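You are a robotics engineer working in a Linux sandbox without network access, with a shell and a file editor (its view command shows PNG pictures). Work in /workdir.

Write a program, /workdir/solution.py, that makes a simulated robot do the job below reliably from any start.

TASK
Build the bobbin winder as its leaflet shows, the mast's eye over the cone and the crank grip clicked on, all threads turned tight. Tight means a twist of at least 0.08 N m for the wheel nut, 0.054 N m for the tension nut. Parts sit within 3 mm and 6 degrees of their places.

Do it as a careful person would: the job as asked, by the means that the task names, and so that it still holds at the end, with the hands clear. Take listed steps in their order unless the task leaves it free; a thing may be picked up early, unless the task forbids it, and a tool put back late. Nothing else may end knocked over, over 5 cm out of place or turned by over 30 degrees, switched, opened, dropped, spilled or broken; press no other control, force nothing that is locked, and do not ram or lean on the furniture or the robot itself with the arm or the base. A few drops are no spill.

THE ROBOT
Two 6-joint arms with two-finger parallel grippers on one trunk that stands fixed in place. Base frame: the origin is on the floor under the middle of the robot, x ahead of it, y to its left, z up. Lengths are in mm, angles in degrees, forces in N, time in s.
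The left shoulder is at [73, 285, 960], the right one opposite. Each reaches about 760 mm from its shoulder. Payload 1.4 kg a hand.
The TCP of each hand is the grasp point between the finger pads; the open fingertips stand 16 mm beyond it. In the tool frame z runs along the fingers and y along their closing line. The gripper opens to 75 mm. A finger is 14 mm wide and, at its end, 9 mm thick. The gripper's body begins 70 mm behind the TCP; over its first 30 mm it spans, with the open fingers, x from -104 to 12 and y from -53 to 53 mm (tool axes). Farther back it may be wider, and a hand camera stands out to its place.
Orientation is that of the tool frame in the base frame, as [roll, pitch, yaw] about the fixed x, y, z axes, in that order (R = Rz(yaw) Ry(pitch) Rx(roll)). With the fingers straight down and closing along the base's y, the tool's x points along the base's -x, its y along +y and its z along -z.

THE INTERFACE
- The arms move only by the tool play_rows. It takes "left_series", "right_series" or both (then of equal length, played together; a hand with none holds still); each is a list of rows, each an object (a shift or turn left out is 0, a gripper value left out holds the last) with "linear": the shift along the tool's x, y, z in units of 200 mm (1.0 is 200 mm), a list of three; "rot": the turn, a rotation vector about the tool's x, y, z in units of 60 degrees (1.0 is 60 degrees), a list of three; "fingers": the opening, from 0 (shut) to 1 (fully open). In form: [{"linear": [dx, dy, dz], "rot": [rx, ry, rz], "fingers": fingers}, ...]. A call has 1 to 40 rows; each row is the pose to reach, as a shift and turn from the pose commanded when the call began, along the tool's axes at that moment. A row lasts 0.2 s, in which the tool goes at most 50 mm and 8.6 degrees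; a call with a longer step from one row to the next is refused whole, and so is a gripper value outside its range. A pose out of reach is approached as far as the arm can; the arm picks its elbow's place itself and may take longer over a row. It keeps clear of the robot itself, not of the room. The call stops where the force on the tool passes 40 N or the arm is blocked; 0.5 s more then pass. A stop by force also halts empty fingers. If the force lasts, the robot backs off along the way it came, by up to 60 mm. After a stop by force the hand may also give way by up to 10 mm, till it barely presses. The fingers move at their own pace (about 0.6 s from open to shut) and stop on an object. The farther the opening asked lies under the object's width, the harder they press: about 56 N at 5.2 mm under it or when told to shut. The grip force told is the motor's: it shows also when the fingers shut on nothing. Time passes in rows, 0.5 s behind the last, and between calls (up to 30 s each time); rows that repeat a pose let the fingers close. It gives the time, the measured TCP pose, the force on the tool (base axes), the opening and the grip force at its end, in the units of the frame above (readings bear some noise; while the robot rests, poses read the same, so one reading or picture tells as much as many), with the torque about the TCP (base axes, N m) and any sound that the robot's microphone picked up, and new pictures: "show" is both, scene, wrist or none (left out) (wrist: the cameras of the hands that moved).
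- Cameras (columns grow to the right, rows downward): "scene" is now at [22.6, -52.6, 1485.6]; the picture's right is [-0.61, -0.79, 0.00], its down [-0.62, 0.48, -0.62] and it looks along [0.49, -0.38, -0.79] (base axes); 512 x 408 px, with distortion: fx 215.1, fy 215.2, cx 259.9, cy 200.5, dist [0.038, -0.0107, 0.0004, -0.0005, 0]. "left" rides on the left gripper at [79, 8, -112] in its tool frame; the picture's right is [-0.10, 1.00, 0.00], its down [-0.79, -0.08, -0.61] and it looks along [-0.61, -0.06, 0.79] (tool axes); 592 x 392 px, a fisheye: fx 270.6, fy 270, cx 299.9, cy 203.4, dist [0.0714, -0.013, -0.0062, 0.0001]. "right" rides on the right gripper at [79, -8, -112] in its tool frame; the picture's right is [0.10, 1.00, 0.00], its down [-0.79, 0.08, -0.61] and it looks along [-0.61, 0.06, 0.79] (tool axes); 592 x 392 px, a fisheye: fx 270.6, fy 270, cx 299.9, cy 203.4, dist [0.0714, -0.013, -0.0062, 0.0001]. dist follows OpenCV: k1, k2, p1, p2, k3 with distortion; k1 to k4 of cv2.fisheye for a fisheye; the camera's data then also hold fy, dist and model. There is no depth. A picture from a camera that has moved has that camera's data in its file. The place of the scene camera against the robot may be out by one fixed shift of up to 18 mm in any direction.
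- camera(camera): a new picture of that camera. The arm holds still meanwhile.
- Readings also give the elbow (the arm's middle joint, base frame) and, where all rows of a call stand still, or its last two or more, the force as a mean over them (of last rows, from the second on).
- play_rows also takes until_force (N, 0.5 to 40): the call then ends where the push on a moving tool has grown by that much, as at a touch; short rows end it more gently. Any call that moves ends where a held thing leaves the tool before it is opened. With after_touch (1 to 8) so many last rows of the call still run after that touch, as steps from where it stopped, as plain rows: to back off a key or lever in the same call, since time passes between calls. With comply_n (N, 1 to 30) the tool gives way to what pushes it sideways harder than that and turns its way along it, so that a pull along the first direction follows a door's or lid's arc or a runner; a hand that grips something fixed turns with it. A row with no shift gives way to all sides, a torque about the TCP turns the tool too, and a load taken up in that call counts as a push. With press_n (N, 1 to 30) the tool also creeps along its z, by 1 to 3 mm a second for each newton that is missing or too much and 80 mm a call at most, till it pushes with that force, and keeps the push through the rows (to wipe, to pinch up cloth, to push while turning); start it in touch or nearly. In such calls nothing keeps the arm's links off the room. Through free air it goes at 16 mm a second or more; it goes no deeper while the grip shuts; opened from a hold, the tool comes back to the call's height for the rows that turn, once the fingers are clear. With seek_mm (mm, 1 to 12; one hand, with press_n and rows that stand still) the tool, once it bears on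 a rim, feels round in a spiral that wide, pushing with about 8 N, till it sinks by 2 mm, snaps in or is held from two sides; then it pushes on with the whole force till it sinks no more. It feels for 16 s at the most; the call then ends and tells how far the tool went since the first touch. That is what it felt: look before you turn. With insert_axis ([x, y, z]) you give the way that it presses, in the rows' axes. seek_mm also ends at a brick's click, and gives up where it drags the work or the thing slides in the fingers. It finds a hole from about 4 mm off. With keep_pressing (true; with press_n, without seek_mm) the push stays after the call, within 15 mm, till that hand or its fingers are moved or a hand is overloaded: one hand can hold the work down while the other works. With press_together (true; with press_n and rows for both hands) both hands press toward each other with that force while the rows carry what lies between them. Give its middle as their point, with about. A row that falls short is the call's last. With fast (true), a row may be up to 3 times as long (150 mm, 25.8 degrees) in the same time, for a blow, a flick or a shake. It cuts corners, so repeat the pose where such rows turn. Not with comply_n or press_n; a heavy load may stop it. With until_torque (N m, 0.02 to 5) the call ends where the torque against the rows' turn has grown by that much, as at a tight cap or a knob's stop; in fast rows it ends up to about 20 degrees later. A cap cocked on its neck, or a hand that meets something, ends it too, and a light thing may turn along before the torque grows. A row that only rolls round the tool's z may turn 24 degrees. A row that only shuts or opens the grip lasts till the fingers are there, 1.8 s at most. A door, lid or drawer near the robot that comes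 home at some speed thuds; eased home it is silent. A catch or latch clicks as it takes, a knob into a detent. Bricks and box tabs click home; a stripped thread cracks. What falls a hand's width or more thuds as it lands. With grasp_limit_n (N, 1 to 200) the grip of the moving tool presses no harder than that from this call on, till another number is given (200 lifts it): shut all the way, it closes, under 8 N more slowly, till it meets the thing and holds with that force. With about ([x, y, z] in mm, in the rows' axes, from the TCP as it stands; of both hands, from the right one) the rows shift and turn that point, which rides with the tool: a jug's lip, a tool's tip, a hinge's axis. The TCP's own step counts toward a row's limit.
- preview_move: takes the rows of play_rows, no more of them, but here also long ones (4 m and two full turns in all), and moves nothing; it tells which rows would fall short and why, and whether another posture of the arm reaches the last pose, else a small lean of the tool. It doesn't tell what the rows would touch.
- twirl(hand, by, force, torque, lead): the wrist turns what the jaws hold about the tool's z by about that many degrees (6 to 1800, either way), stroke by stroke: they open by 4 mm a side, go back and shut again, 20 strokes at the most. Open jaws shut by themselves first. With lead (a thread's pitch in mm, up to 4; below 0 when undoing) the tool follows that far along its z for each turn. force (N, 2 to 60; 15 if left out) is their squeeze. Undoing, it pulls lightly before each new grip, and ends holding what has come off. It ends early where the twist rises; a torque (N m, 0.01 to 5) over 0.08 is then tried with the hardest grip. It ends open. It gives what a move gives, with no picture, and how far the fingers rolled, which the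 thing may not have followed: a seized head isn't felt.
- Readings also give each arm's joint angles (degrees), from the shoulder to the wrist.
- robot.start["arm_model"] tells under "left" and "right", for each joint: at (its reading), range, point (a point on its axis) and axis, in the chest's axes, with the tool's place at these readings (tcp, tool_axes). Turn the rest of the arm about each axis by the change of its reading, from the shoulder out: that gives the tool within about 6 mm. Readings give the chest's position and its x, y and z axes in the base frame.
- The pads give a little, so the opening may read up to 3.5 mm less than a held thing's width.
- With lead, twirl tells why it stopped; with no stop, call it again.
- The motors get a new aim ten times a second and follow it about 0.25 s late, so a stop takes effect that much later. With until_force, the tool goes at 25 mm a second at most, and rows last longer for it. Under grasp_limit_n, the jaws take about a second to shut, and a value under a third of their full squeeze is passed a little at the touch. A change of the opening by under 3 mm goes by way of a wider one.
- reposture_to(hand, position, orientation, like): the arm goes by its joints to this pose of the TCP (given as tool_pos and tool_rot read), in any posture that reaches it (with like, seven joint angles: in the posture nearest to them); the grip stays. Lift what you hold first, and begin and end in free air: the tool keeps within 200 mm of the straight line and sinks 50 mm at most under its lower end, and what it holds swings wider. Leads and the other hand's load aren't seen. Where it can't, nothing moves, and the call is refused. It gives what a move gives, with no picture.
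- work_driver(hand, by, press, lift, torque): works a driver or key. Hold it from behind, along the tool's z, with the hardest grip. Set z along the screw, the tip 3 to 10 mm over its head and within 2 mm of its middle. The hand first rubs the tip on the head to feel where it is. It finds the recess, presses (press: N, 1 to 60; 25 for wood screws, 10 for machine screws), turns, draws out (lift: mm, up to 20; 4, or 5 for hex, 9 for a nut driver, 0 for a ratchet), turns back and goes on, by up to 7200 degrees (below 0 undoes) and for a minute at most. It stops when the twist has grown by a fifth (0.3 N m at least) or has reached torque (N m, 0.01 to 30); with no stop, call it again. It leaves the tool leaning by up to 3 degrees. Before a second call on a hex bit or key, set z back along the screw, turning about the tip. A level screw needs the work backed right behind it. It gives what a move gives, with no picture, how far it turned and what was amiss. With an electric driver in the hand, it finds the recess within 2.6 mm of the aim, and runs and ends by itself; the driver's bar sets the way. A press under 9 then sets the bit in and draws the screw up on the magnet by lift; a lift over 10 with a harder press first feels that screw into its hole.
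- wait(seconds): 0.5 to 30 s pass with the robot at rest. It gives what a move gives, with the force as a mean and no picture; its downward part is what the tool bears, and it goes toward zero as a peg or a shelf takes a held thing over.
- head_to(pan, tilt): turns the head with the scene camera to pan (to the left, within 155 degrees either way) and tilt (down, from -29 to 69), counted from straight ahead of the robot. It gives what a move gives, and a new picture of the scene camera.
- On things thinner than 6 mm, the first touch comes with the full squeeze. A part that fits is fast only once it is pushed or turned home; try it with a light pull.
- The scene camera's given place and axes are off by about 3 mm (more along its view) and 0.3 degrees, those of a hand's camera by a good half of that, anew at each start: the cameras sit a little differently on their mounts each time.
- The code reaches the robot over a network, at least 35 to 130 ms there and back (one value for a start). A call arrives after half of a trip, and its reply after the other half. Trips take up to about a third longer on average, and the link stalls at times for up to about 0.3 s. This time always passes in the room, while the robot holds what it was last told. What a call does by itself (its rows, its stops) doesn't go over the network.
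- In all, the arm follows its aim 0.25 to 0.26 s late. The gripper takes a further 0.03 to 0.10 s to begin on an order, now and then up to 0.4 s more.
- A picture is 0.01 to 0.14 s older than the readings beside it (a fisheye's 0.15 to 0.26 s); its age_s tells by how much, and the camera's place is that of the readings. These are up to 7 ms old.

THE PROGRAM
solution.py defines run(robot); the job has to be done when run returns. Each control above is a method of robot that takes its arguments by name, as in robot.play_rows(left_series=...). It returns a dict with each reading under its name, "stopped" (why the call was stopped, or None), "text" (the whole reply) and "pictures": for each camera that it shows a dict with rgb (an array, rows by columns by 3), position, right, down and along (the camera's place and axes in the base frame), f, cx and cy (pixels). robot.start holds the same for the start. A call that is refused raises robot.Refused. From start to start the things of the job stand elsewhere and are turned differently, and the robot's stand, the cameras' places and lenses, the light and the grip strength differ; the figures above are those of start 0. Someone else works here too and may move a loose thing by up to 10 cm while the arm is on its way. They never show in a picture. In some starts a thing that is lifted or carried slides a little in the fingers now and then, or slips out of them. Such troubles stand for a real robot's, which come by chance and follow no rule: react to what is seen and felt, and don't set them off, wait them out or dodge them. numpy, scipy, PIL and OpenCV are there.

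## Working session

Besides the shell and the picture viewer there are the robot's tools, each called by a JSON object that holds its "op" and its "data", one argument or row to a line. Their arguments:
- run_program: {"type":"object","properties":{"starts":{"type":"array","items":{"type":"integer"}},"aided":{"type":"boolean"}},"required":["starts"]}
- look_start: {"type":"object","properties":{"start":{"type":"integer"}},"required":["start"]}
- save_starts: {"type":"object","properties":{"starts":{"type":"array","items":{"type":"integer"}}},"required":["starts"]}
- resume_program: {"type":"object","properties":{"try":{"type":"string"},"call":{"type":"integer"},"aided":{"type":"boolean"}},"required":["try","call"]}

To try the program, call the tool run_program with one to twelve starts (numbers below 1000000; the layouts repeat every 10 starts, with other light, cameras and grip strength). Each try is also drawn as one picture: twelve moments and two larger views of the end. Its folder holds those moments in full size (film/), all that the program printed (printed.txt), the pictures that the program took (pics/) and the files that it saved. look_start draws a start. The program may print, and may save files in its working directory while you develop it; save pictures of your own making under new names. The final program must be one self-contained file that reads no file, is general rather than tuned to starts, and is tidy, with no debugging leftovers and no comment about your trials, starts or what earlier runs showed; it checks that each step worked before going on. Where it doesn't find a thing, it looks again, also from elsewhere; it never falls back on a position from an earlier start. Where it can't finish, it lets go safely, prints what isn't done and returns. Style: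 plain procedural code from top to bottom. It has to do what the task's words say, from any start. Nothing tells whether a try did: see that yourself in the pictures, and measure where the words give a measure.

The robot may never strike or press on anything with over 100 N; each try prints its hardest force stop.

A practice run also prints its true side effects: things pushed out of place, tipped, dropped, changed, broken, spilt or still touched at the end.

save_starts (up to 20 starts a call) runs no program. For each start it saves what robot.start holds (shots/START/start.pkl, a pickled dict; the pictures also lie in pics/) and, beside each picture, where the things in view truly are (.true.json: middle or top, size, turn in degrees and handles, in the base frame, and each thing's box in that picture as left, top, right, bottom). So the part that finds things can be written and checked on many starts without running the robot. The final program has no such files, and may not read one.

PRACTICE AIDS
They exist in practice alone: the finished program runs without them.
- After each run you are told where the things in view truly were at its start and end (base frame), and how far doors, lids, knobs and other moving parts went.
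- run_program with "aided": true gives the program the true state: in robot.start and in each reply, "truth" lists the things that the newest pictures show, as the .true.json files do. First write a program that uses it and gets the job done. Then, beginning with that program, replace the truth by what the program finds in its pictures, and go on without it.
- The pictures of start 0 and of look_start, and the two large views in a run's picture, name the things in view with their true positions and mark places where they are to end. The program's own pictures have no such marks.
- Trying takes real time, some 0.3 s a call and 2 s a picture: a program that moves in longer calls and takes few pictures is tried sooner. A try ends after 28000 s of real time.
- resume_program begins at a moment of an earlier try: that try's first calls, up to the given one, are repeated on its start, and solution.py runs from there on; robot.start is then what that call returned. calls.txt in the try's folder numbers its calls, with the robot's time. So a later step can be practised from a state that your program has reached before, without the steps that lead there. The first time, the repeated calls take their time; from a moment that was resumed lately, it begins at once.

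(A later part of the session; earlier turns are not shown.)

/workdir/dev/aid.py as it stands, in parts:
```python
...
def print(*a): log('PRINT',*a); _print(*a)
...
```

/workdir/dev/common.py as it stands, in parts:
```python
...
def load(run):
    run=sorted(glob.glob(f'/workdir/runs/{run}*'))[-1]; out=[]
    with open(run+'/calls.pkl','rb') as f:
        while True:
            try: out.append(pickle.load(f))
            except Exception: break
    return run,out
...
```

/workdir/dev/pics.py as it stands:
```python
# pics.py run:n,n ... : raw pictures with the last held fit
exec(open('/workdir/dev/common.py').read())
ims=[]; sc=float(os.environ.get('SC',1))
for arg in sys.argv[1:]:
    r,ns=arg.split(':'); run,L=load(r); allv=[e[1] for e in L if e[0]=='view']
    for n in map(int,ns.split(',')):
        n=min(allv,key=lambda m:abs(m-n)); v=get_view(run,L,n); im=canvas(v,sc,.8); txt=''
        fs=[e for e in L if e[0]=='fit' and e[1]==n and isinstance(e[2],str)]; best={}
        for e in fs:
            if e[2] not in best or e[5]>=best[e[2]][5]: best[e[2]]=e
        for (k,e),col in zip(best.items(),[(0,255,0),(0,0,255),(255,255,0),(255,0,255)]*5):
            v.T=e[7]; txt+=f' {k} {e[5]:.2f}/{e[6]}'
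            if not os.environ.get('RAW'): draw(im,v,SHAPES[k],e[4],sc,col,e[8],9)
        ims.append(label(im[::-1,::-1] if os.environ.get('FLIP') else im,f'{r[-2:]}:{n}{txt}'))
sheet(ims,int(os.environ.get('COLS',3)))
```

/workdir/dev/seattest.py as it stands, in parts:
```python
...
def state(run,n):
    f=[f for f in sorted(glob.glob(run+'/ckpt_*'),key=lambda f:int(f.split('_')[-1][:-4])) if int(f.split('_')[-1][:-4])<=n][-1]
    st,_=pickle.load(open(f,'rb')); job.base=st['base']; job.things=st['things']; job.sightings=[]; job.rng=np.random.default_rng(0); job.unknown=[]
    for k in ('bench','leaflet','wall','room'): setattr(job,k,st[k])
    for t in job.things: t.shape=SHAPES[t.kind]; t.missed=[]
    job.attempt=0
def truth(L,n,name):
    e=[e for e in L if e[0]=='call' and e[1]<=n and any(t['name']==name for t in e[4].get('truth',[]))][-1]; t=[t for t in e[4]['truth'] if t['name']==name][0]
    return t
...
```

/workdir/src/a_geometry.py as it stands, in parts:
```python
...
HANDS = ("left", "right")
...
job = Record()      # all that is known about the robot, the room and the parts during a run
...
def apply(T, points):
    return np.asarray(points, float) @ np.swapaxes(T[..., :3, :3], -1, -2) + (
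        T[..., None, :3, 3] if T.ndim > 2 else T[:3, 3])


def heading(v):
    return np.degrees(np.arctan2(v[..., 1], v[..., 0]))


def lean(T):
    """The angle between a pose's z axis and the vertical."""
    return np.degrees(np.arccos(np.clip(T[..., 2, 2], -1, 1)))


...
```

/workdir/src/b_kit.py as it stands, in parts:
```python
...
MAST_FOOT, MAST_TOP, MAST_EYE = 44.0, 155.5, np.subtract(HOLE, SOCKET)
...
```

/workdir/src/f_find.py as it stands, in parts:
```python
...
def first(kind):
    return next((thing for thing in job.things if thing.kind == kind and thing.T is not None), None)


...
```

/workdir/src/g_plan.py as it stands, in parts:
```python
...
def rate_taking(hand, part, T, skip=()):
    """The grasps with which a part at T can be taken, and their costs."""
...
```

```bash
cd /workdir; sed -n 1,340p src/h_handle.py
```

```text
# ------------------------------------------------------------------ making sure of a thing

HOLDERS = {"washer": "board", "disc": "board", "rod": "block"}


def recalibrate():
    calibrate()
    for thing in job.things:
        if thing.seat is not None:
            thing.T = job.base.T @ thing.seat


def find_base_again():
    """Looks for the base round its last place. If it has moved, the earlier sightings keep the old site."""
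    views = []
    for distance, search in ((260, 20), (380, 110), (380, 110)):
        views.append(look_at(job.base.T[:3, 3] + PLATE * UP, distance, before=views))
        found = sight_base(views[-1], search, keep=False)
        if found.good:
            moved = step_of(inv(job.base.T) @ found.T)
            if norm(moved[2:5] * (2, 1, 1)) > 6:
                old = Record(T=job.base.T)
                for sighting in job.sightings:
                    sighting.site = old if sighting.site is job.base else sighting.site
                job.base.T = old.T @ motion(moved * (0, 0, 1, 1, 1, 0))
            remember(found, job.base)
            return recalibrate()
    raise Trouble("the base was not found")


def find_again(thing):
    """Looks for a thing that isn't where it was: round that place first, then all over the bench."""
    last, thing.T, thing.seat = thing.T, None, None
    holder = next((t for t in job.things if t.kind == HOLDERS.get(thing.kind)), None)
    views = [] if last is None else [look_at(np.r_[last[:2, 3], TABLE], 260)]
    for more in (list, scan_bench):
        views += more()
        if views and holder:
            stood, holder.T = holder.T, None
            holder.T = holder.T if find(views, holder) else stood
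        if views and find(views, thing):
            return
    raise Trouble(f"the {thing.kind} was not found")


def inspect_mast(mast, hands):
    """Settles the lying mast's pose with three pictures by one hand; tells whether it is still there."""
    last, views = mast.T, [look_at(middle_of(mast), 230, hands, skip=[mast])]
    for _ in range(2):
        views.append(look_at(middle_of(mast), 230, [views[0].hand], views, [mast]))
    guesses = polish_mast(views, mast, last) + [g for g in guesses_about(views, mast) if norm((g.T - last)[:3, 3]) < 60]
    best = max(guesses, key=lambda guess: guess.rating, default=Record(rating=0, T=last, doubt=mast.doubt))
    mast.T, mast.doubt = best.T, best.doubt
    return best.rating > 0.72


def inspect(thing, hands=HANDS):
    """Makes sure of a loose thing's pose with a close look from above, and from another side if need be."""
    views = []
    if thing.T is not None and thing.kind == "mast":
        if inspect_mast(thing, hands):
            return
    elif thing.T is not None:
        suppose(thing, thing.T, 4)
        for _ in range(2):
            views.append(look_at(middle_of(thing), 190, hands, views, [thing]))
            if thing.kind == "wheel" and sight(views[-1], thing, 10).good:
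                turn_to_crank(views, thing)
            if sight(views[-1], thing, 10).good:
                return
    find_again(thing)


def anchor(view, keep=True, usual=np.eye(4)):
    """Corrects a picture's camera pose by the base in it, or else by the usual offset.

    Gives the base's offset as the arm reads it, and whether the base is missing where it should show.
    """
    found = sight_base(view, keep=keep)
    offset = found.T @ inv(job.base.T) if found.score > 0.5 and found.count > 25 else usual
    view.T = inv(offset) @ view.T
    return offset, found.score <= 0.5 and found.count > 90


def set_seat(thing, T):
    thing.T, thing.seat = T, inv(job.base.T) @ T


def sight_crank(view, within):
    """Corrects how the wheel on its axle is turned; tells whether the crank pin showed."""
    wheel = first("wheel")
    wheel.T = job.base.T @ shift(*AXLE, STEPS[1].rest) @ turn("z", heading(wheel.seat[:3, 0]))
    if not turn_to_crank([view], wheel, within):
        wheel.T = job.base.T @ wheel.seat
        return False
    set_seat(wheel, wheel.T)
    return True


def inspect_crank():
    views, wheel = [], first("wheel")
    for _ in range(3):
        views.append(look_at(middle_of(wheel) + 10 * UP, 190, HANDS, views, [wheel]))
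        anchor(views[-1])
        if sight_crank(views[-1], 180):
            return
    raise Trouble("the crank pin was not found")


def fit_seated(views, part, T):
    """Fits a part that should sit at T in all these pictures; gives its mean score and pose."""
    cover, play = others(part, T[:3, 3]), {"rod": 6.5, "mast": 3.0}.get(part.kind)
    doubt = {"cone": (1, 1, 1.5, 3, 3, 1), "mast": (0.7, 0.7, 4, 0.6, 0.6, 1)}.get(part.kind, (1, 1, 1.5, 0.6, 0.6, 1))
    T = leaning(views, part.shape, T, play, cover) if play else T
    fits = [fit(view, part.shape, T, doubt, 0, cover) for view in views]
    return Record(score=np.mean([found.score * (found.count > 15) for found in fits]),
                  T=T @ motion(np.mean([step_of(inv(T) @ found.T) for found in fits], 0)))


def rod_pose():
    return job.base.T @ shift(*HOLE, STEPS[11].rest)


def sight_rod(view):
    """Corrects how the rod leans in its wide hole, if the picture clearly shows another lean."""
    rod = first("rod")
    found, known = fit_seated([view], rod, rod_pose()), fit(view, rod.shape, rod.T, np.full(6, 0.3), 0, others(rod, rod.T[:3, 3]))
    if found.score > max(0.45, known.score + 0.1) and known.count > 40:
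        set_seat(rod, found.T)


def held_doubt(part, hand):
    """How a part may lie otherwise in the fingers, and the likeliest shift. A small part's distance hardly shows, and is kept."""
    ray = unit(part.grasped[:3, 3] - mount(hand)[:3, 3])
    likely, unlikely = 1.5 * np.cross(ray, (0, 1, 0)), 0.25 * ray
    if part.kind == "mast":
        likely, unlikely = 2 * part.axis, 0.5 * np.cross(part.axis, (0, 1, 0))
    if part.kind == "cone":
        likely, unlikely = 4 * part.axis, 2 * np.cross(part.axis, (0, 1, 0))
    moves = np.array([(0, 0, 0, *likely), (0, 0, 0, *unlikely), (0, 0, 0, 0, 1, 0), (0.5, 0, 0, 0, 0, 0), (0, 1, 0, 0, 0, 0), (0, 0, 0.5, 0, 0, 0)])
    steps = step_of(inv(part.grasped) @ shift(0, 0, PAD) @ motion(moves) @ shift(0, 0, -PAD) @ part.grasped)
    spin = np.diag([0, 0, 2.0 * (part.kind in ("mast", "wheel")), 0, 0, 0]) ** 2
    return steps.T @ steps + spin + 1e-4 * np.eye(6), likely


def sight_held(view, part, touching=False):
    """Corrects the pose of a part in the hand, which may have slid or, if it is long, swung there on the way."""
    if not has_hold(view.hand):
        raise Trouble(f"the {part.kind} has left the hand")
    T, (doubt, likely) = view.T @ inv(mount(view.hand)), held_doubt(part, view.hand)
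    cover, pads = others(part, T[:3, 3]), T @ shift(0, 0, PAD)
    shares = np.array([0, 1, -1, 2, -2] if part.kind in ("mast", "cone") else [0, 1, -1])
    fits = [fit(view, part.shape, T @ shift(*share * likely) @ part.grasped, doubt, 0, cover) for share in shares]
    found = fits[np.argmax([f.score for f in fits] - 0.04 * abs(shares))]
    if found.score < 0.75 * part.clearness and not touching:
        swings = (0, -7, 7, -15, 15, -25, 25) if part.kind in ("mast", "cone", "rod", "wheel") else (0,)
        slips = [(down, angle) for down in (0, 3, 6, 10) for angle in swings if down or angle]
        fits = [fit(view, part.shape, shift(0, 0, -down) @ pads @ turn("y", angle) @ inv(pads) @ T @ part.grasped, 2 * doubt, 0, cover)
                for down, angle in slips]
        again = fits[np.argmax([f.score for f in fits] - abs(np.array(slips)) @ (0.004, 0.004))]
        if again.score > max(found.score + 0.2, 0.5):
            part.slid += norm(((inv(T) @ again.T) - part.grasped)[:3, 3])
            found, part.grasped = again, inv(T) @ again.T
    part.in_hand = inv(T) @ found.T
    return found


# ------------------------------------------------------------------ taking and laying down

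def note_hold(part, before, grasp):
    """Notes a part's pose in the hand once the pads have closed: in their middle, and square to them."""
    pad = apply(grasp, (0, 0, PAD))
    axis = before[:3, :3] @ (UP if norm(pad[:2]) < 5 else np.r_[MAST_EYE, 0])
    part.axis, part.clearness, part.slid = unit(axis * (1, 0, 1)), 0.5, 0.0
    square = shift(0, 0, PAD) @ aligned(axis, part.axis) @ shift(0, 0, -PAD)
    part.in_hand = part.grasped = square @ shift(0, -apply(before, pad)[1], 0) @ before


def approach(hand, part, grasp):
    """Brings the open fingers round the part by sight. A second look counts half, since the fingers then hide some of it."""
    height, touch = middle_of(part)[2], over_floor(part.T @ grasp, part)[0] > 1
    travel(hand, backed_off(tools_for(part, part.T, grasp)), GRIPS[part.kind][0] + MARGIN)
    for search, share in ((8, 1.0), (0, 0.5)):
        seen, part.T = part.T, shift(0, 0, height - middle_of(part)[2]) @ part.T
        found = fit_thing(look(hand), part, search)
        good = found.good or found.score > 0.55
        part.T = seen @ motion(good * share * step_of(inv(seen) @ found.T))
        if search and not good and part.seat is None:
            raise Trouble(f"the {part.kind} isn't where it was")
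        target = shift(0, 0, 4 * touch) @ tools_for(part, part.T, grasp)
        if norm((tool(hand) - target)[:3, 3] * (1, 1, 1 - 0.6 * touch)) > 1.6:
            arrive(hand, target)
    if touch:
        land(hand, tools_for(part, part.T, grasp), PAD * UP, 2)
        relax(hand)


def pick(hand, part, grasp, lift=True):
    """Takes a part in this grasp, and lifts it. A grasp that fails is shunned from then on."""
    arm, width = job.arms[hand], GRIPS[part.kind][0]
    part.missed.append(part.T @ grasp)
    approach(hand, part, grasp)
    before = inv(tool(hand)) @ part.T
    grip(hand, 0)
    if not (has_hold(hand) and 0.6 * width - 2 < arm.width < 1.3 * width + 7):
        part.seat = None
        raise Trouble(f"the fingers missed the {part.kind}")
    part.missed.pop()
    note_hold(part, before, grasp)
    arm.holds = part
    if lift:
        part.seat = None
        slide(hand, shift(0, 0, LIFT) @ tool(hand), 8)
        part.clearness = sight_held(look(hand), part).score


def back_away(hand):
    """Draws the hand a little away from where it is, on the freest of a few ways."""
    T = tool(hand)
    ways = np.array([backed_off(T), T @ shift(0, 0, -30), shift(0, 0, 35) @ T, shift(*25 * unit(shoulder(hand) - T[:3, 3]) + 12 * UP) @ T])
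    gaps = gaps_at(hand, ways, job.arms[hand].width, obstacles(hand), load_of(hand)).min(-1)
    slide(hand, ways[np.argmax(np.minimum(gaps, 1))], 10)


def let_go(hand):
    """Opens the hand where it is and draws it away."""
    arm = job.arms[hand]
    relax(hand)
    if arm.holds:
        arm.holds.T = where(arm.holds)
    grip(hand, arm.width + MARGIN)
    arm.holds = None
    back_away(hand)


def lay_down(hand, part, T):
    """Lays the held part on the table in the pose T."""
    travel(hand, shift(0, 0, 25) @ T @ inv(part.in_hand))
    sight_held(look(hand), part)
    slide(hand, shift(0, 0, 6) @ T @ inv(part.in_hand), 6)
    land(hand, T @ inv(part.in_hand), PAD * UP, 2)
    let_go(hand)
    suppose(part, T, 3)


def put_away(hand):
    """Lays the held part on a free place."""
    part = job.arms[hand].holds
    places = free_places(part, 60)
    costs = rate_putting(hand, part, inv(part.in_hand)[None], places)[0]
    if costs.min() > HOPELESS:
        raise Trouble(f"there is no place for the {part.kind}")
    lay_down(hand, part, places.poses[np.argmin(costs)])


def move_aside(part, plan):
    pick(plan.hand, part, plan.grasp)
    lay_down(plan.hand, part, plan.to)


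def fetch(part, step):
    """Takes the part in a grasp that suits its step. What hinders is laid aside, and so is the part if it needs another grasp."""
    for _ in range(5):
        if part.seat is None:
            nearest = rate_carrying(part, part.T, goal_of(step, part))[0] if part.T is not None else None
            inspect(part, [nearest.hand] if nearest and nearest.cost < HOPELESS else HANDS)
        else:
            suppose(part, part.T, 2, 0.5, 1)
        hinders = hindrance(part)
        if hinders:
            inspect(hinders)
            detour = plan_detour(hinders, None)
            if detour:
                move_aside(hinders, detour)
                continue
        goal = goal_of(step, part)
        plan = rate_carrying(part, part.T, goal)[0]
        detour = plan_detour(part, goal) if plan.cost > 40 and part.seat is None else None
        if detour and detour.cost + detour.onward + 10 < plan.cost:
            move_aside(part, detour)
        elif plan.cost < HOPELESS:
            pick(plan.hand, part, plan.grasp, part.seat is None or part.kind == "mast")
            return plan.hand
        else:
            break
    raise Trouble(f"no hand can bring the {part.kind} to its place")


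# ------------------------------------------------------------------ fitting a part on

def plan_work(hand, part, step):
    """Chooses how the held part is turned on its way in, differently at each attempt, and how far a nut is turned in a stroke."""
    goal = goal_of(step, part)
    costs = rate_putting(hand, part, inv(part.in_hand)[None], goal)[0]
    best = np.argmin((with_stroke(costs) if step.twist else costs) + job.rng.uniform(0, 6 * job.attempt, len(costs)))
    if costs[best] > HOPELESS:
        raise Trouble(f"the {part.kind} can't be brought to its place in this grasp")
    stroke = 10.0 * max(np.argmin(np.r_[costs[best - np.arange(1, 17)] < costs[best] + 25, False]), 4) if step.twist else 0.0
    T = where(part) if part.seat is not None and not step.twist else goal.poses[best]
    return Record(hand=hand, part=part, step=step, yaw=yaw_on_base(T), stroke=stroke, offset=np.eye(4), error=np.zeros(3),
                  mouth=mouth_of(step), seat=step.rest - step.mouth, clear={"crank grip": 20.0, "seat": 34.0}.get(step.kind, 14.0))


def yaw_on_base(T):
    return heading((inv(job.base.T) @ T)[:3, 0])


def mouth_of(step):
    return pose(job.base.T[:3, :3], apply(first(step.host).T, (*step.at, step.mouth)))


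def foot_of(work):
    """The place of the held part's foot, from the mouth."""
    return apply(inv(work.mouth) @ where(work.part) @ turn("z", -work.yaw), work.error)


def tool_over(work, place, turned=0.0):
    """The tool's pose with the held part's foot at this place, and turned clockwise by so many degrees."""
    return work.mouth @ pose(place=place) @ turn("z", -turned) @ shift(*-work.error) @ turn("z", work.yaw) @ inv(work.part.in_hand)


def measure(work, touching=False):
    """Corrects the mouth, and the part's pose in the hand, by a new picture; gives the foot's place."""
    view = look(work.hand)
    work.offset, missing = anchor(view, not touching, work.offset)
    above = foot_of(work)[2] > work.clear - 8
    if missing and above:
        raise Trouble("the base isn't where it was")
    if above and work.part.kind == "crank grip":
        sight_crank(view, 40)
    if above and work.part.kind == "seat":
        sight_rod(view)
    sight_held(view, work.part, touching)
    work.mouth = work.offset @ mouth_of(work.step)
    return foot_of(work)


def bear_down(work, newtons):
```

```bash
cd /workdir; sed -n 341,700p src/h_handle.py
```

```text
    push_down(work.hand, work.part.in_hand[:3, 3], newtons)


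def rub(work, middle, radius, newtons=2.5):
    """Presses the part down and rubs its foot to and fro through this middle, in all directions."""
    beat = np.arange(1, 40)[:, None] * np.pi / 3
    angle = beat / 13 + job.rng.uniform(0, np.pi)
    way = np.hstack([np.cos(angle), np.sin(angle), 0 * angle]) * (beat < beat[-1])
    twist = 5 * np.sin(beat[:, 0] * 4 / 13) * (work.part.kind == "mast")
    tools = pose(place=radius * np.sin(beat) * way) @ tool_over(work, (*middle[:2], foot_of(work)[2]), twist)
    force_through(work.hand, loaded(work.hand, tools, work.part.in_hand[:3, 3], newtons * (0.2 * np.cos(beat - 0.5) * way - UP)))


def withdraw(work):
    """Lifts the part off the mouth, gently. If it doesn't come, it counts as mounted."""
    relax(work.hand)
    foot = foot_of(work)
    for height in np.linspace(foot[2], work.clear, int((work.clear - foot[2]) / 9) + 2)[1:]:
        press(work.hand, tool_over(work, (*foot[:2], height), turned_by(work)), 3)
        if foot_of(work)[2] < height - 11:
            set_seat(work.part, inv(work.offset) @ where(work.part))
            raise Trouble(f"the {work.part.kind} is stuck")
    work.part.seat = None


def has_entered(work):
    if -3.5 < foot_of(work)[2] < -2:
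        bear_down(work, 4)
    return foot_of(work)[2] < -3.5


def lower_cone(work):
    """The cone's wide mouth needs no search: it is led down by sight and centred on its seat. Tells whether it got there."""
    aim, start = np.zeros(3), foot_of(work)[2] - work.seat
    for height in [h for h in (50, 32, 16, 5) if h < start + 6] + [-1, 4, -1, 4, -1]:
        press(work.hand, tool_over(work, aim + (work.seat + height) * UP), 4)
        foot = measure(work, True)
        if foot[2] - work.seat > height + 8:
            return False
        if height < 0 and norm(foot[:2]) < 1.3:
            break
        aim = np.clip(aim - 0.6 * foot, -4, 4) * (1, 1, 0)
    return True


def lower(work):
    """Lowers the entered part bit by bit; where it snags, it is pressed harder and rubbed.

    Tells whether it got to its seat or, the first time, so far in that it can be left to drop there.
    """
    kind, snags = work.part.kind, 0
    if kind == "seat":
        set_seat(first("rod"), rod_pose())
        work.mouth = work.offset @ mouth_of(work.step)
    middle = np.clip(0.5 * foot_of(work), -1.5, 1.5) * (1, 1, 0) * (kind != "seat")
    for _ in range(30):
        before = foot_of(work)[2]
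        if before - work.seat > 3:
            press(work.hand, tool_over(work, middle + max(before - 9, work.seat - 1) * UP), 3)
            if before - foot_of(work)[2] > 3:
                continue
        bear_down(work, (4 if before - work.seat < 5 else 3) + 2 * snags)
        foot = measure(work, True)
        astray = norm(foot[:2]) > (5.5 if kind == "spring" else 12)
        if foot[2] - work.seat < 1.8 - min(GRIPS[kind][1][0], 0) + 0.5 * snags:
            return not astray
        if before - foot[2] < 2:
            snags += 1
            if snags > (3 if foot[2] < -6 else 1):
                return foot[2] < (-14 if kind == "mast" else -8) and not astray and work.part.seat is None
            rub(work, middle * (snags % 2 == 0), 1.5 + 0.5 * snags, 2 + 0.5 * snags)
    return False


def has_clicked():
    return [sound for sound in job.heard if sound in ("heard: snap", "heard: pop")][-1:] == ["heard: snap"]


def click_on(work):
    """Presses the crank grip until it clicks; the wheel may have turned along."""
    for newtons in (4, 8, 14, 22):
        bear_down(work, newtons)
        if has_clicked():
            foot, wheel = measure(work, True), first("wheel")
            set_seat(wheel, wheel.T @ turn("z", heading(apply(inv(wheel.T) @ mouth_of(work.step), foot))))
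            return True
    return False


def goes_home(work):
    """Whether the part that is pressed on the mouth has entered, and could then be brought to its seat."""
    return has_entered(work) and {"crank grip": click_on, "cone": lower_cone}.get(work.part.kind, lower)(work)


def turned_by(work):
    """How far the hand has turned clockwise from the start of its stroke."""
    return wrap(work.yaw - heading((inv(work.mouth) @ where(work.part))[:3, 0]) - 80) + 80


def swing(work, place, to, sink=0.0, newtons=0.0, **options):
    """Turns the hand about the nut's axis to this point of its stroke; meanwhile it sinks and presses."""
    share = np.linspace(0, 1, int(abs(to - turned_by(work)) / 7.4) + 2)[1:]
    tools = tool_over(work, place - sink * share[:, None] * UP, to + (turned_by(work) - to) * (1 - share))
    return force_through(work.hand, loaded(work.hand, tools, work.part.in_hand[:3, 3], -newtons * UP), **options)


def holds_fast(work):
    """Tries with a light pull whether the nut has caught its thread."""
    relax(work.hand)
    before = measure(work, True)
    press(work.hand, shift(0, 0, 9) @ tool(work.hand))
    return measure(work, True)[2] - before[2] < 2.5


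def catches(work, middle):
    """Turns the nut that is pressed on the thread by a stroke; tells whether it has caught."""
    rub(work, middle, 1.0)
    swing(work, np.r_[middle[:2], foot_of(work)[2]], work.stroke, newtons=2.5)
    return holds_fast(work)


def tighten(work):
    """Turns the nut that has caught, stroke by stroke, until the twist rises early in a stroke that follows a stop."""
    hand, nut, stopped = work.hand, work.part, False
    relax(hand)
    place = foot_of(work) * (0.5, 0.5, 1)
    for _ in range(int(4500 / work.stroke)):
        set_seat(nut, mouth_of(work.step) @ shift(0, 0, place[2]))
        grip(hand, GRIPS[nut.kind][0] + 10)
        swing(work, place, 0)
        grip(hand, 0, 35)
        if job.arms[hand].width < 0.7 * GRIPS[nut.kind][0]:
            break
        reply = swing(work, place, work.stroke, work.stroke / 360, until_torque=2.5 * work.step.twist)
        if reply["stopped"] and stopped and turned_by(work) < 60 and measure(work, True)[2] - work.seat < 3:
            return
        stopped, place[2] = bool(reply["stopped"]), max(place[2] - turned_by(work) / 360, work.seat - 0.5)
    raise Trouble(f"the {nut.kind} didn't get tight")


def likeliest(errors, belief):
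    """The middle of the densest cluster of weighted errors."""
    near = np.exp(-0.5 * np.sum((errors[:300, None, :2] - errors[:, :2]) ** 2, -1) / 0.7 ** 2) * belief
    weights = near[np.argmax(near.sum(1))]
    return weights @ errors / weights.sum()


def likely_errors(work):
    """Samples of how far the held part's foot may lie from where it seems: mostly along the camera's ray, or where the mast swings."""
    T, along, aside = inv(work.mouth) @ tool(work.hand), 1.2 + 0.3 * work.part.slid, 0.35
    way = unit(foot_of(work) - (T @ mount(work.hand))[:3, 3])
    if work.part.kind == "mast":
        way, along, aside = np.cross(T[:3, 1], UP), along + 0.8, 0.7
    return aside * job.rng.standard_t(3, (2000, 3)) + along * job.rng.standard_t(3, (2000, 1)) * way


def search_mouth(work):
    """Lands the held part on the mouth, and rubs it over the rim where it doesn't drop in; tells whether it went home or caught.

    A picture hardly tells how far along the camera's ray the part lies. The height of a touch does, and each miss
    rules some errors out.
    """
    hand, twist, errors = work.hand, work.step.twist, likely_errors(work)
    belief, drift = np.ones(len(errors)), np.zeros(3)
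    for attempt in range(7):
        follow(hand, way_down(hand, tool_over(work, 5 * UP - drift), 7))
        if not attempt:
            drift = np.clip(0.5 * measure(work), -1.5, 1.5) * (1, 1, 0)
        land(hand, tool_over(work, -drift), work.part.in_hand[:3, 3], 2.5)
        if not twist and goes_home(work):
            return True
        foot = measure(work, True)
        drift = np.clip(drift + 0.4 * foot, -2.5, 2.5) * (1, 1, 0)
        belief = belief * (np.exp(-0.5 * ((foot - work.error + errors)[:, 2] - 0.1) ** 2 / 0.7 ** 2) + 0.1)
        work.error, middle = likeliest(errors, belief), -0.5 * drift
        if twist and norm(foot_of(work)[:2]) < 2 and catches(work, middle):
            return True
        for radius in (2, 2.7) if not twist and foot_of(work)[2] > -5 else ():
            rub(work, middle, radius + 0.2 * attempt)
            if goes_home(work):
                return True
            middle = np.clip(middle - 0.6 * foot_of(work), -3.5, 3.5)
        belief = belief * (1 - 0.6 * np.exp(-0.5 * np.sum((errors - work.error)[:, :2] ** 2, 1) / (0.6 if twist else 1.0) ** 2))
        work.error = likeliest(errors, belief)
        withdraw(work)
        slide(hand, tool_over(work, work.clear * UP), 14)
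        measure(work)
    return False


def put_on(work):
    """Brings the held part to its seat, from where it already is if it has been let go there; a nut only onto its thread."""
    step, job.heard = work.step, []
    if work.part.seat is not None:
        measure(work, True)
        if holds_fast(work) if step.twist else goes_home(work):
            return
        withdraw(work)
    travel(work.hand, tool_over(work, (step.top - step.mouth + work.clear) * UP))
    measure(work)
    if not (lower_cone if step.kind == "cone" else search_mouth)(work):
        withdraw(work)
        raise Trouble(f"the {step.kind} didn't go on")


def fit_mounted(views, part, step, yaw):
    """Fits of a part that was let go over its place: resting there, and ever higher up."""
    rests = mouth_of(step) @ shift(0, 0, step.rest - step.mouth) @ turn("z", yaw + np.arange(0, 360, 90 if part.kind == "mast" else 360))
    fits = [fit_seated(views, part, T) for T in rests]
    best = np.argmax([found.score + 0.05 * (found is fits[0]) for found in fits])
    return [fits[best]] + [fit_seated(views, part, rests[best] @ shift(0, 0, rise)) for rise in np.arange(3, 2 + step.mouth - step.rest, 3)]


def is_seated(part, step, views):
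    """Looks from up to three sides whether the part that was let go sits in its place; if not, notes where it is."""
    yaw = 90 * np.round(yaw_on_base(part.T) / 90) if part.kind == "mast" else yaw_on_base(part.T)
    rest, tall = mouth_of(step) @ shift(0, 0, step.rest - step.mouth) @ turn("z", yaw), part.kind in ("rod", "cone", "mast")
    for count in (1, 2, 3):
        set_seat(part, rest)
        if len(views) < count:
            views.append(look_at(middle_of(part), 200 + 40 * tall, HANDS, views, [part], 1 - 0.35 * tall))
        anchor(views[-1])
        if count > 1 or part.kind not in ("rod", "mast"):
            fits = fit_mounted(views, part, step, yaw)
            best = max(fits, key=lambda found: found.score + 0.12 * (found is fits[0]))
            if best.score > 0.42 and norm((best.T - rest)[:3, 3]) < (2 if part.kind == "cone" else 2.5):
                set_seat(part, best.T)
                return True
    guesses = []
    for T, doubt, search in [(best.T, 0.5, 0)] + [(rest, 8, 16)] * (not tall):
        suppose(part, T, doubt)
        guesses.append(judge(views, part, search))
    best = max(guesses, key=lambda guess: guess.rating)
    if best.rating > 0.52:
        set_seat(part, best.T)
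        return norm((best.T - rest)[:3, 3]) < 2
    job.unknown = [(s, 0.0) for s in placed(part.shape, rest)]
    try:
        find_again(part)
    except Trouble:
        print(f"The {part.kind} shows poorly in its place, and nowhere else.")
        set_seat(part, rest)
    job.unknown = []
    return part.seat is not None


def eye_is_over_cone(mast):
    yaw = 90 * round(yaw_on_base(mast.T) / 90) % 360
    mast.wrong_yaws += [yaw] if yaw else []
    return yaw == 0


def fit_on(part, step):
    """One attempt at a step of the leaflet; tells whether the part then sits in its place."""
    hand = next((hand for hand in HANDS if job.arms[hand].holds is part), None)
    if not hand and part.seat is None and part.T is not None and norm((part.T - mouth_of(step))[:2, 3]) < 20:
        seated = is_seated(part, step, []) and not step.twist
    else:
        if step.host == "wheel" and not hand:
            inspect_crank()
        work = plan_work(hand or fetch(part, step), part, step)
        put_on(work)
        if step.twist:
            tighten(work)
        set_seat(part, mouth_of(step) @ shift(0, 0, work.seat) @ turn("z", work.yaw))
        let_go(work.hand)
        seated = step.kind == "crank grip" and has_clicked() or is_seated(part, step, [look(work.hand)])
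    recalibrate()
    if step.kind == "crank grip":
        return seated and has_clicked()
    return seated and (step.kind != "mast" or eye_is_over_cone(part))


def recover(keep=None):
    """Gets both hands clear after trouble, and free of any part but keep."""
    for hand, arm in job.arms.items():
        part = arm.holds
        try:
            if part and part.seat is None and has_hold(hand):
                if part is not keep:
                    put_away(hand)
            elif part or not is_parked(hand):
                let_go(hand)
        except Trouble as trouble:
            print(f"The {hand} hand didn't get clear: {trouble}")


def do_step(step):
    part = next(thing for thing in job.things if thing.kind == step.kind and not thing.done)
    for job.attempt in range(10):
        try:
            if job.attempt:
                find_base_again()
            part.done = fit_on(part, step)
            if part.done:
                return
        except Trouble as trouble:
            print(f"Trying the {step.kind} again: {trouble}")
            recover(part if job.attempt % 2 == 0 or part.kind == "rod" else None)
    raise Trouble(f"the {step.kind} could not be fitted")


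def get_ready():
    for job.attempt in range(4):
        try:
            find_parts(survey_room())
            job.unknown = []
            return
        except Trouble as trouble:
            print(f"Looking round again: {trouble}")
            recover()
    raise Trouble("the work place could not be surveyed")


def run(robot):
    to_do = list(STEPS)
    try:
        wake(robot)
        get_ready()
        while to_do:
            do_step(to_do[0])
            to_do.pop(0)
    except Trouble as trouble:
        print(f"Not done ({trouble}):", ", ".join(step.kind for step in to_do))
        recover()
    for hand in HANDS:
        try:
            park(hand)
        except Trouble as trouble:
            print(f"The {hand} hand isn't parked: {trouble}")
```

```bash
cd /workdir; cp -r src out/src_028pre; cat dev/plantest.py; cat dev/sub.py; grep -E "STEP|PRINT|END" runs/027_start85/log.txt | cut -c1-200 | tail -30; ls runs/027_start85 | head -40
```

```text
exec(open('/workdir/dev/common.py').read())
S={**pickle.load(open('out/state30.pkl','rb')),**pickle.load(open('out/state35.pkl','rb'))}
def tl(T): return int(round((180-lean(T))*np.sign(-T[2,0])))
def desc(p,T): return f"{p.hand[0]}{p.cost:.0f} t{tl(T@p.grasp)}/{tl(p.to@p.grasp)}" if p.cost<1e4 else 'inf'
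for s in map(int,sys.argv[1:]):
    t0=time.time(); job.things,bench,leaflet,wall,fm=S[s]; job.base=job.things[0]; job.unknown=[]; job.sightings=[]; set_room(bench,leaflet,wall,7.)
    job.arms={h:Record(fault=USUAL_FAULT,mount=m,holds=None) for h,(f,m) in fm.items()}; txt=''
    for st in STEPS:
        part=next(t for t in job.things if t.kind==st.kind and t.seat is None); txt+=f' | {st.kind}:'
        for it in range(5):
            goal=goal_of(st,part); h=hindrance(part)
            if h: 
                d=plan_detour(h,None); txt+=f' ASIDE {h.kind} '+(desc(d,h.T) if d else 'NONE')
                if d: h.T=d.to; continue
            p=rate_carrying(part,part.T,goal)[0]
            if p.cost>40 and part.seat is None:
                d=plan_detour(part,goal)
                if d and d.cost+d.onward+5<p.cost: txt+=f' ({p.cost:.0f}) VIA '+desc(d,part.T); part.T=d.to; continue
            txt+=' '+desc(p,part.T); part.T=p.to; part.seat=inv(job.base.T)@p.to
            if st.twist and p.cost<1e4:
                c=rate_putting(p.hand,part,p.grasp[None],goal)[0]; txt+=f' range{10*(c<c.min()+25).sum()}'
            if st.kind=='mast' and abs(heading(part.seat[:3,0]))>5: txt+=f' yaw{heading(part.seat[:3,0]):.0f}'; continue
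            break
    print(s,f'{time.time()-t0:.0f}s',txt,flush=True)
def sub(f,a,b,n=1):
    f=[x for x in __import__('glob').glob('/workdir/src/*.py') if x.split('/')[-1].startswith(f)][0] if '/' not in f else f
    s=open(f).read(); assert a in s,(f,a); open(f,'w').write(s.replace(a,b,n))
def between(f,a,b,new):
    f=[x for x in __import__('glob').glob('/workdir/src/*.py') if x.split('/')[-1].startswith(f)][0] if '/' not in f else f
    s=open(f).read(); i=s.index(a); j=s.index(b,i+1) if b else len(s); open(f,'w').write(s[:i]+new+s[j:])
[414 841] STEP disc 0
[442 892] STEP spring 0
[467 930] STEP tension nut 0
[554 1166] STEP rod 0
[579 1205] STEP seat 0
[649 1369] STEP cone 0
[683 1425] PRINT Trying the cone again: the cone didn't go on
[688 1437] STEP cone 1
[713 1476] PRINT Trying the cone again: the cone didn't go on
[726 1502] STEP cone 2
[745 1534] PRINT Trying the cone again: the cone has left the hand
[751 1542] STEP cone 3
[790 1606] STEP mast 0
[799 1621] PRINT Trying the mast again: no hand can bring the mast to its place
[805 1633] STEP mast 1
[814 1645] PRINT Trying the mast again: no hand can bring the mast to its place
[820 1659] STEP mast 2
[829 1671] PRINT Trying the mast again: no hand can bring the mast to its place
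[835 1685] STEP mast 3
[844 1697] PRINT Trying the mast again: no hand can bring the mast to its place
[850 1711] STEP mast 4
[859 1723] PRINT Trying the mast again: no hand can bring the mast to its place
[865 1737] STEP mast 5
[874 1749] PRINT Trying the mast again: no hand can bring the mast to its place
[880 1763] STEP mast 6
[889 1775] PRINT Trying the mast again: no hand can bring the mast to its place
[895 1789] STEP mast 7
[904 1801] PRINT Trying the mast again: no hand can bring the mast to its place
[907 1811] PRINT Not done (the mast could not be fitted): mast
[912 1820] END cpu 188.12
calls.pkl
calls.txt
ckpt_113.pkl
ckpt_140.pkl
ckpt_222.pkl
ckpt_249.pkl
ckpt_276.pkl
ckpt_344.pkl
ckpt_382.pkl
ckpt_414.pkl
ckpt_442.pkl
ckpt_467.pkl
ckpt_554.pkl
ckpt_579.pkl
ckpt_649.pkl
ckpt_78.pkl
ckpt_790.pkl
film
film.png
log.txt
pics
printed.txt
solution.py
```

```bash
cd /workdir; sed -n 1,60p dev/seattest.py; cat dev/hook.py | head -80
```

```text
exec(open('/workdir/dev/common.py').read())
def state(run,n):
    f=[f for f in sorted(glob.glob(run+'/ckpt_*'),key=lambda f:int(f.split('_')[-1][:-4])) if int(f.split('_')[-1][:-4])<=n][-1]
    st,_=pickle.load(open(f,'rb')); job.base=st['base']; job.things=st['things']; job.sightings=[]; job.rng=np.random.default_rng(0); job.unknown=[]
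    for k in ('bench','leaflet','wall','room'): setattr(job,k,st[k])
    for t in job.things: t.shape=SHAPES[t.kind]; t.missed=[]
    job.attempt=0
def truth(L,n,name):
    e=[e for e in L if e[0]=='call' and e[1]<=n and any(t['name']==name for t in e[4].get('truth',[]))][-1]; t=[t for t in e[4]['truth'] if t['name']==name][0]
    return t
def tb(L,n,name):
    b=truth(L,n,'winder base'); B=shift(*b['centre'][:2],TABLE)@turn('z',b['yaw']); t=truth(L,n,name); return apply(inv(B),t['centre']).round(1),t['tilt']
if __name__=='__main__':
  ims=[]
  for r,lo,hi in (('025_start70',1141,1150),('025_start78',1418,1426)):
    run,L=load(r); state(run,lo); ns=[e[1] for e in L if e[0]=='view' and lo<=e[1]<=hi]; print(r,ns,tb(L,ns[-1],'thread mast'))
    mast=[t for t in job.things if t.kind=='mast'][0]
    for k in range(len(ns)):
        vs=[get_view(run,L,n) for n in ns[k:]+ns[:k]]; it=iter(vs[1:]+vs+vs)
        look_at=lambda *a,**k: next(it)
        def find_again(t): raise Trouble('x')
        mast.T=job.base.T@shift(*SOCKET,6); views=[vs[0]]; ok=is_seated(mast,STEPS[-1],views); print('  ',ns[k],ok,len(views),step_of(shift(*-np.r_[SOCKET,6])@mast.seat).round(1))
        im=canvas(vs[0],1.5,.8); draw(im,vs[0],mast.shape,mast.T,1.5,r=9); ims.append(label(im,ns[k]))
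    vs=[get_view(run,L,n) for n in ns[-2:]]; it=iter(vs); print('  eye',eye_is_over_cone(mast))
  sheet(ims[:6],2)

# ---- dev only
import pickle as _pk, time as _time, sys as _sys, traceback as _tb, os as _os
np.set_printoptions(precision=2,suppress=True,linewidth=200)
class _Proxy:
    def __init__(s,robot): s.r=robot; s.start=robot.start; s.Refused=robot.Refused; s.n=0; s.f=open('calls.pkl','wb'); s.truth={}; s.note('start',{},robot.start); s.last=robot.start
    def note(s,name,k,r):
        if r.get('truth'): s.newest=r['truth']
        for t in r.get('truth',[]):
            key=t['name']
            if key=='tension disc':
                ds=[k_ for k_ in s.truth if k_.startswith(key)]; near=[k_ for k_ in ds if norm(np.subtract(s.truth[k_]['centre'],t['centre']))<5]
                key=near[0] if near else key+str(len(ds))
            s.truth[key]=t
        rr=dict(r); rr['pictures']={c:{a:b for a,b in p.items() if a!='rgb'} for c,p in r.get('pictures',{}).items()}
        _pk.dump(('call',s.n,name,k,rr),s.f); s.f.flush(); s.last=r if 'clock' in r else s.last
    def __getattr__(s,name):
        def f(**k):
            s.n+=1; r=getattr(s.r,name)(**k); s.note(name,k,r); return r
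        return f
def log(*a):
    t=' '.join(str(round(float(x),2)) if isinstance(x,(float,np.floating)) else str(x) for x in a)
    with open('log.txt','a') as f: f.write(f'[{job.robot.n} {job.robot.last["clock"]:.0f}] {t}\n')
def save(*a): _pk.dump(a,job.robot.f); job.robot.f.flush()
_view_of=view_of
def view_of(picture,hand=None):
    v=_view_of(picture,hand); v.n=job.robot.n; save('view',v.n,{k:x for k,x in vars(v).items() if k not in('rgb','open','slopes','maps','tints')},{h:(a.fault,a.mount) for h,a in job.arms.items()}); return v
_fit=fit
def fit(view,shape,T,spread,search=0.,cover=(),guesses=(np.eye(4),)):
    f=_fit(view,shape,T,spread,search,cover,guesses); name=[k for k,x in SHAPES.items() if x is shape]; f.name=name
    if _sys._getframe(1).f_code.co_name not in _QUIET: save('fit',view.n,name[0] if name else shape,T,f.T,f.score,f.count,view.T,list(cover))
    return f
_QUIET=set()
def checkpoint(tag):
    log('CHECKPOINT',tag); st={k:v for k,v in vars(job).items() if k not in('robot',)}
    _pk.dump((st,job.robot.truth),open(f'ckpt_{job.robot.n}.pkl','wb'))
def restore(robot,path):
    st,truth=_pk.load(open(path,'rb')); vars(job).clear(); vars(job).update(st); job.robot=robot; robot.truth=truth; robot.n=int(path.split('_')[-1][:-4]); robot.newest=[]
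    for t in job.things:
        if t.kind in SHAPES and not getattr(t,'own_shape',False): t.shape=SHAPES[t.kind]
_run=globals().get('run')
def run(robot):
    p=_Proxy(robot); job.robot=p; t0=_time.process_time()
    try: (globals().get('main') or _run)(p)
    except Exception: log(_tb.format_exc()); print(_tb.format_exc()[-400:])
    log('END cpu',_time.process_time()-t0)
def sounds(): return [l for l in job.robot.last['text'].split(chr(10)) if not l.startswith(('left','right','chest','head','clock'))]
def resume(robot,run,n):
    restore(robot,_glob.glob(f'/workdir/runs/{run}_*/ckpt_{n}.pkl')[0]); r=robot.wait(seconds=0.5); was={h:a.q for h,a in job.arms.items()}; note_readings(r)
    for h in HANDS:
        if abs(was[h]-job.arms[h].q).max()>0.3: log('resume differs',h,job.arms[h].q-was[h]); take_over(h)
import glob as _glob
```

```bash
cd /workdir; cat dev/common.py; cat > dev/l5.py <<'E'
exec(open('/workdir/dev/seattest.py').read().split("if __name__")[0])
r=sys.argv[1]; n=int(sys.argv[2])
run,L=load(r); state(run,n)
st,_=pickle.load(open(f'{run}/ckpt_{n}.pkl','rb')); job.arms=st['arms']; job.sightings=st['sightings']
mast=[t for t in job.things if t.kind=='mast'][0]
print('bench',job.bench[:3,3],heading(job.bench[:3,0]),'wall',job.wall,'leaflet',(inv(job.bench)@job.leaflet)[:3,3])
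for t in job.things: print(t.kind, None if t.T is None else (t.T[:3,3].round(0), (inv(job.bench)@t.T)[:3,3].round(0), round(lean(t.T))), t.seat is not None)
print(apply(mast.T,[(0,0,0),(0,0,MAST_TOP),(*MAST_EYE,MAST_TOP)]), truth(L,n+9,'thread mast'))
for h in HANDS:
    g,c=rate_taking(h,mast,mast.T); print(h,len(g),c[:5])
    for skip in ('block','board','base'):
        g,c=rate_taking(h,mast,mast.T,[first(skip)]); print('  skip',skip,len(g),c[:3])
E
python dev/l5.py 027_start85 790; python dev/pics.py 027_start85:793,795,797
```

```text
import sys,glob,pickle,time,os
for f in sorted(glob.glob('/workdir/src/*.py')): exec(compile(open(f).read(),f,'exec'),globals())
np.set_printoptions(precision=2,suppress=True,linewidth=200)
def canvas(view,sc=2,g=.7):
    im=cv2.resize(view.rgb[...,::-1],None,fx=sc,fy=sc,interpolation=cv2.INTER_CUBIC); return (255*(im/255.)**g).astype(np.uint8)
def dots(im,uv,sc,col=(0,255,0),r=12):
    for p in np.reshape(uv,(-1,2)):
        if abs(p).max()<2000: cv2.circle(im,tuple(np.round(((p+.5)*sc-.5)*16).astype(int)),r,col,-1,cv2.LINE_AA,4)
def draw(im,view,shape,T,sc,col=(0,255,0),cover=(),r=12): dots(im,visible_edges(view,shape,T,cover)[1],sc,col,r)
def sheet(ims,cols,name='/workdir/out/a.png'):
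    H=max(i.shape[0] for i in ims);W=max(i.shape[1] for i in ims)
    ims=[np.pad(i,((0,H-i.shape[0]),(0,W-i.shape[1]),(0,0))) for i in ims]
    while len(ims)%cols: ims.append(ims[0]*0)
    cv2.imwrite(name,np.vstack([np.hstack(ims[i:i+cols]) for i in range(0,len(ims),cols)]))
def label(im,t,at=(3,14),col=(0,255,255)):
    im=np.ascontiguousarray(im); cv2.putText(im,str(t),tuple(map(int,at)),0,.45,col,1,cv2.LINE_AA); return im
def load(run):
    run=sorted(glob.glob(f'/workdir/runs/{run}*'))[-1]; out=[]
    with open(run+'/calls.pkl','rb') as f:
        while True:
            try: out.append(pickle.load(f))
            except Exception: break
    return run,out
def get_view(run,L,n,hand=None):
    v=[e for e in L if e[0]=='view' and e[1]==n and (hand is None or e[2]['hand']==hand)][-1]; d=v[2]; cam=d['hand'] or 'scene'
    ns=[e[1] for e in L if e[0]=='call' and cam in e[4]['pictures']]; fs=sorted(glob.glob(f'{run}/pics/*_{cam}.png'),key=lambda f:int(os.path.basename(f).split('_')[0]))
    pic=dict([e for e in L if e[0]=='call' and e[1]==n][0][4]['pictures'][cam]); pic['rgb']=cv2.imread(fs[ns.index(n)-len(ns)])[...,::-1].copy()
    job.arms={h:Record(fault=f if len(f)==14 else np.r_[f+np.r_[0,-1.7,1.5,-1.4,np.zeros(8)],0,0],mount=m,q=d.get('q'),play=d.get('play'),width=d.get('width'),holds=None) for h,(f,m) in v[3].items()}
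    view=view_of(pic,d['hand']); view.n=n; return view
def reading(r,h): return pose(Rotation.from_euler('xyz',r[h+'_tool_rot'],degrees=True).as_matrix(),r[h+'_tool_pos'])
def crop(v,shape,T,p,half=13,size=220,raw=False,cover=(),more=()):
    c=pixels(v,apply(T,p)); d=norm(apply(T,p)-v.T[:3,3]); hp=half*270/d; sc=size/2/hp
    M=np.array([[sc,0,size/2-sc*c[0]],[0,sc,size/2-sc*c[1]]]); im=cv2.warpAffine(v.rgb[...,::-1],M,(size,size),flags=cv2.INTER_CUBIC).astype(float)
    lo,hi=np.percentile(im,[1,98]); im=(255*np.clip((im-lo*.6)/(hi-lo*.6+1),0,1)**.8).astype(np.uint8)
    if not raw:
        for (sh,TT,cv),col in zip([(shape,T,cover)]+list(more),[(0,0,255),(0,255,0),(255,255,0),(255,0,255)]*9):
            for u in visible_edges(v,sh,TT,cv)[1]:
                if abs(M@np.r_[u,1]).max()<2000: cv2.circle(im,tuple(np.round((M@np.r_[u,1])*16).astype(int)),13,col,-1,cv2.LINE_AA,4)
    return im[::-1,::-1].copy()
def dimfit(make,P,free,items,spread,iters=4,prior=1.5):
    """items: records with view,T,cover. Gauss-Newton on the shape's numbers with poses free."""
    from scipy.spatial import cKDTree
    P=dict(P); P0=dict(P)
    for it in range(iters):
        H=np.eye(len(free))/prior**2; g=np.array([(P0[k]-P[k])/prior**2 for k in free]); sc=[]
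        for m in items:
            v=m.view; T0=getattr(m,'T0',m.T); f=fit_edges(v,lambda at:visible_edges(v,make(P),at,m.cover),m.T,spread,(3,2,2),T0); m.T=f.T; m.score=f.score; sc.append(f.score)
            E,uv,nn=visible_edges(v,make(P),m.T,m.cover)
            if len(E)<10: continue
            reach=3 if it<iters-2 else 2
            off,con=nearest_edges(v.rgb.astype(np.float32),uv,nn,reach); w=np.clip(con/.06,0,1)**2/(1+(off/(.3*reach+.2))**2)**2*E[:,9]
            moved=project(v,apply(inv(v.T)@m.T,E[:,:3]+.05*np.eye(3)[:,None])); sl=np.sum((moved-uv)*nn,-1).T/.05
            Jp=np.column_stack([np.radians(np.cross(E[:,:3],sl)),sl]); Jd=[]
            for k in free:
                E2=outline(v,make({**P,k:P[k]+.05}),m.T); d,i=cKDTree(np.c_[E2[:,:3],E2[:,6:9]*2]).query(np.c_[E[:,:3],E[:,6:9]*2]); dd=E2[i,:3]-E[:,:3]; dd-=np.sum(dd*E[:,3:6],1,keepdims=True)*E[:,3:6]
                Jd.append(np.where(norm(dd,axis=1)<.08,np.sum(dd*sl,1)/.05,0))
            Jd=np.array(Jd).T; A=Jp.T@(Jp*w[:,None])+np.diag(1/np.square(spread)); B=Jp.T@(Jd*w[:,None])
            H+=Jd.T@(Jd*w[:,None])-B.T@np.linalg.solve(A,B); g+=Jd.T@(w*off)-B.T@np.linalg.solve(A,Jp.T@(w*off)-step_of(inv(T0)@m.T)/np.square(spread))
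        st=np.linalg.solve(H,g)
        for k,s in zip(free,st): P[k]+=float(np.clip(1.3*s,-1,1))
    print('score',np.round(np.mean(sc),3),len(items),{k:(round(P[k],2),round(float(s),2)) for k,s in zip(free,np.sqrt(np.diag(inv(H))))})
    return P
def plot(series,W=330,H=330,title=''):
    im=np.full((H,W,3),255,np.uint8); P=np.vstack([np.c_[x,y] for x,y in series]); lo,hi=P.min(0),P.max(0); hi=np.maximum(hi,lo+1e-6)
    f=lambda p:np.c_[20+(p[:,0]-lo[0])/(hi[0]-lo[0])*(W-30),H-20-(p[:,1]-lo[1])/(hi[1]-lo[1])*(H-40)].astype(np.int32)
    for v in (0,):
        cv2.polylines(im,[f(np.array([[lo[0],v],[hi[0],v]])),f(np.array([[v,lo[1]],[v,hi[1]]]))],False,(200,200,200))
    for (x,y),c in zip(series,[(200,0,0),(0,0,200),(0,150,0),(150,0,150),(0,130,200)]*5):
        u=f(np.c_[x,y]); cv2.polylines(im,[u],False,c,1,cv2.LINE_AA)
        for p in u: cv2.circle(im,tuple(map(int,p)),2,c,-1)
    return label(im,f'{title} x {lo[0]:.1f}..{hi[0]:.1f} y {lo[1]:.2f}..{hi[1]:.2f}',col=(0,0,0))
bench [433.59 431.14 740.  ] 45.0 wall 588.0 leaflet [  -0. -262.    0.]
base (array([488., 195., 740.]), array([-128., -206.,    0.]), 0) False
wheel (array([527., 159., 765.]), array([-126., -258.,   25.]), 0) True
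cone (array([415., 255., 765.]), array([-138., -111.,   25.]), 0) True
board (array([300., 162., 740.]), array([-285.,  -96.,   -0.]), 0) False
block (array([680.,  91., 740.]), array([ -66., -415.,   -0.]), 0) False
rod (array([415., 256., 746.]), array([-137., -111.,    6.]), 0) True
washer (array([527., 160., 760.]), array([-126., -257.,   20.]), 0) True
disc (array([453., 194., 772.]), array([-154., -181.,   32.]), 1) True
disc (array([453., 194., 778.]), array([-154., -181.,   38.]), 0) True
seat (array([416., 256., 761.]), array([-136., -111.,   21.]), 1) True
crank grip (array([499., 145., 775.]), array([-157., -249.,   35.]), 0) True
bobbin (array([567., 122., 782.]), array([-124., -313.,   42.]), 0) True
tension nut (array([453., 194., 798.]), array([-154., -181.,   58.]), 0) True
tyre (array([568., 122., 764.]), array([-124., -314.,   24.]), 0) True
wheel nut (array([527., 160., 791.]), array([-126., -258.,   51.]), 1) True
mast (array([751., -55., 747.]), array([-119., -568.,    7.]), 92) False
spindle (array([567., 122., 759.]), array([-124., -313.,   19.]), 0) True
spring (array([453., 194., 782.]), array([-154., -181.,   42.]), 0) True
[[751.4  -54.59 747.41]
 [761.93 100.45 741.56]
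 [701.45 105.61 769.57]] {'name': 'thread mast', 'centre': [716.0, 6.0, 759.0], 'size': [66.0, 49.0, 158.0], 'yaw': -5.0, 'tilt': 92, 'foot_top_z': [726.0, 792.0]}
left 3 [142.42 161.38 162.62]
  skip block 12 [57.85 63.14 67.6 ]
  skip board 3 [142.42 161.38 162.62]
  skip base 5 [ 53.9  111.17 131.87]
right 0 []
  skip block 0 []
  skip board 0 []
  skip base 0 []
```

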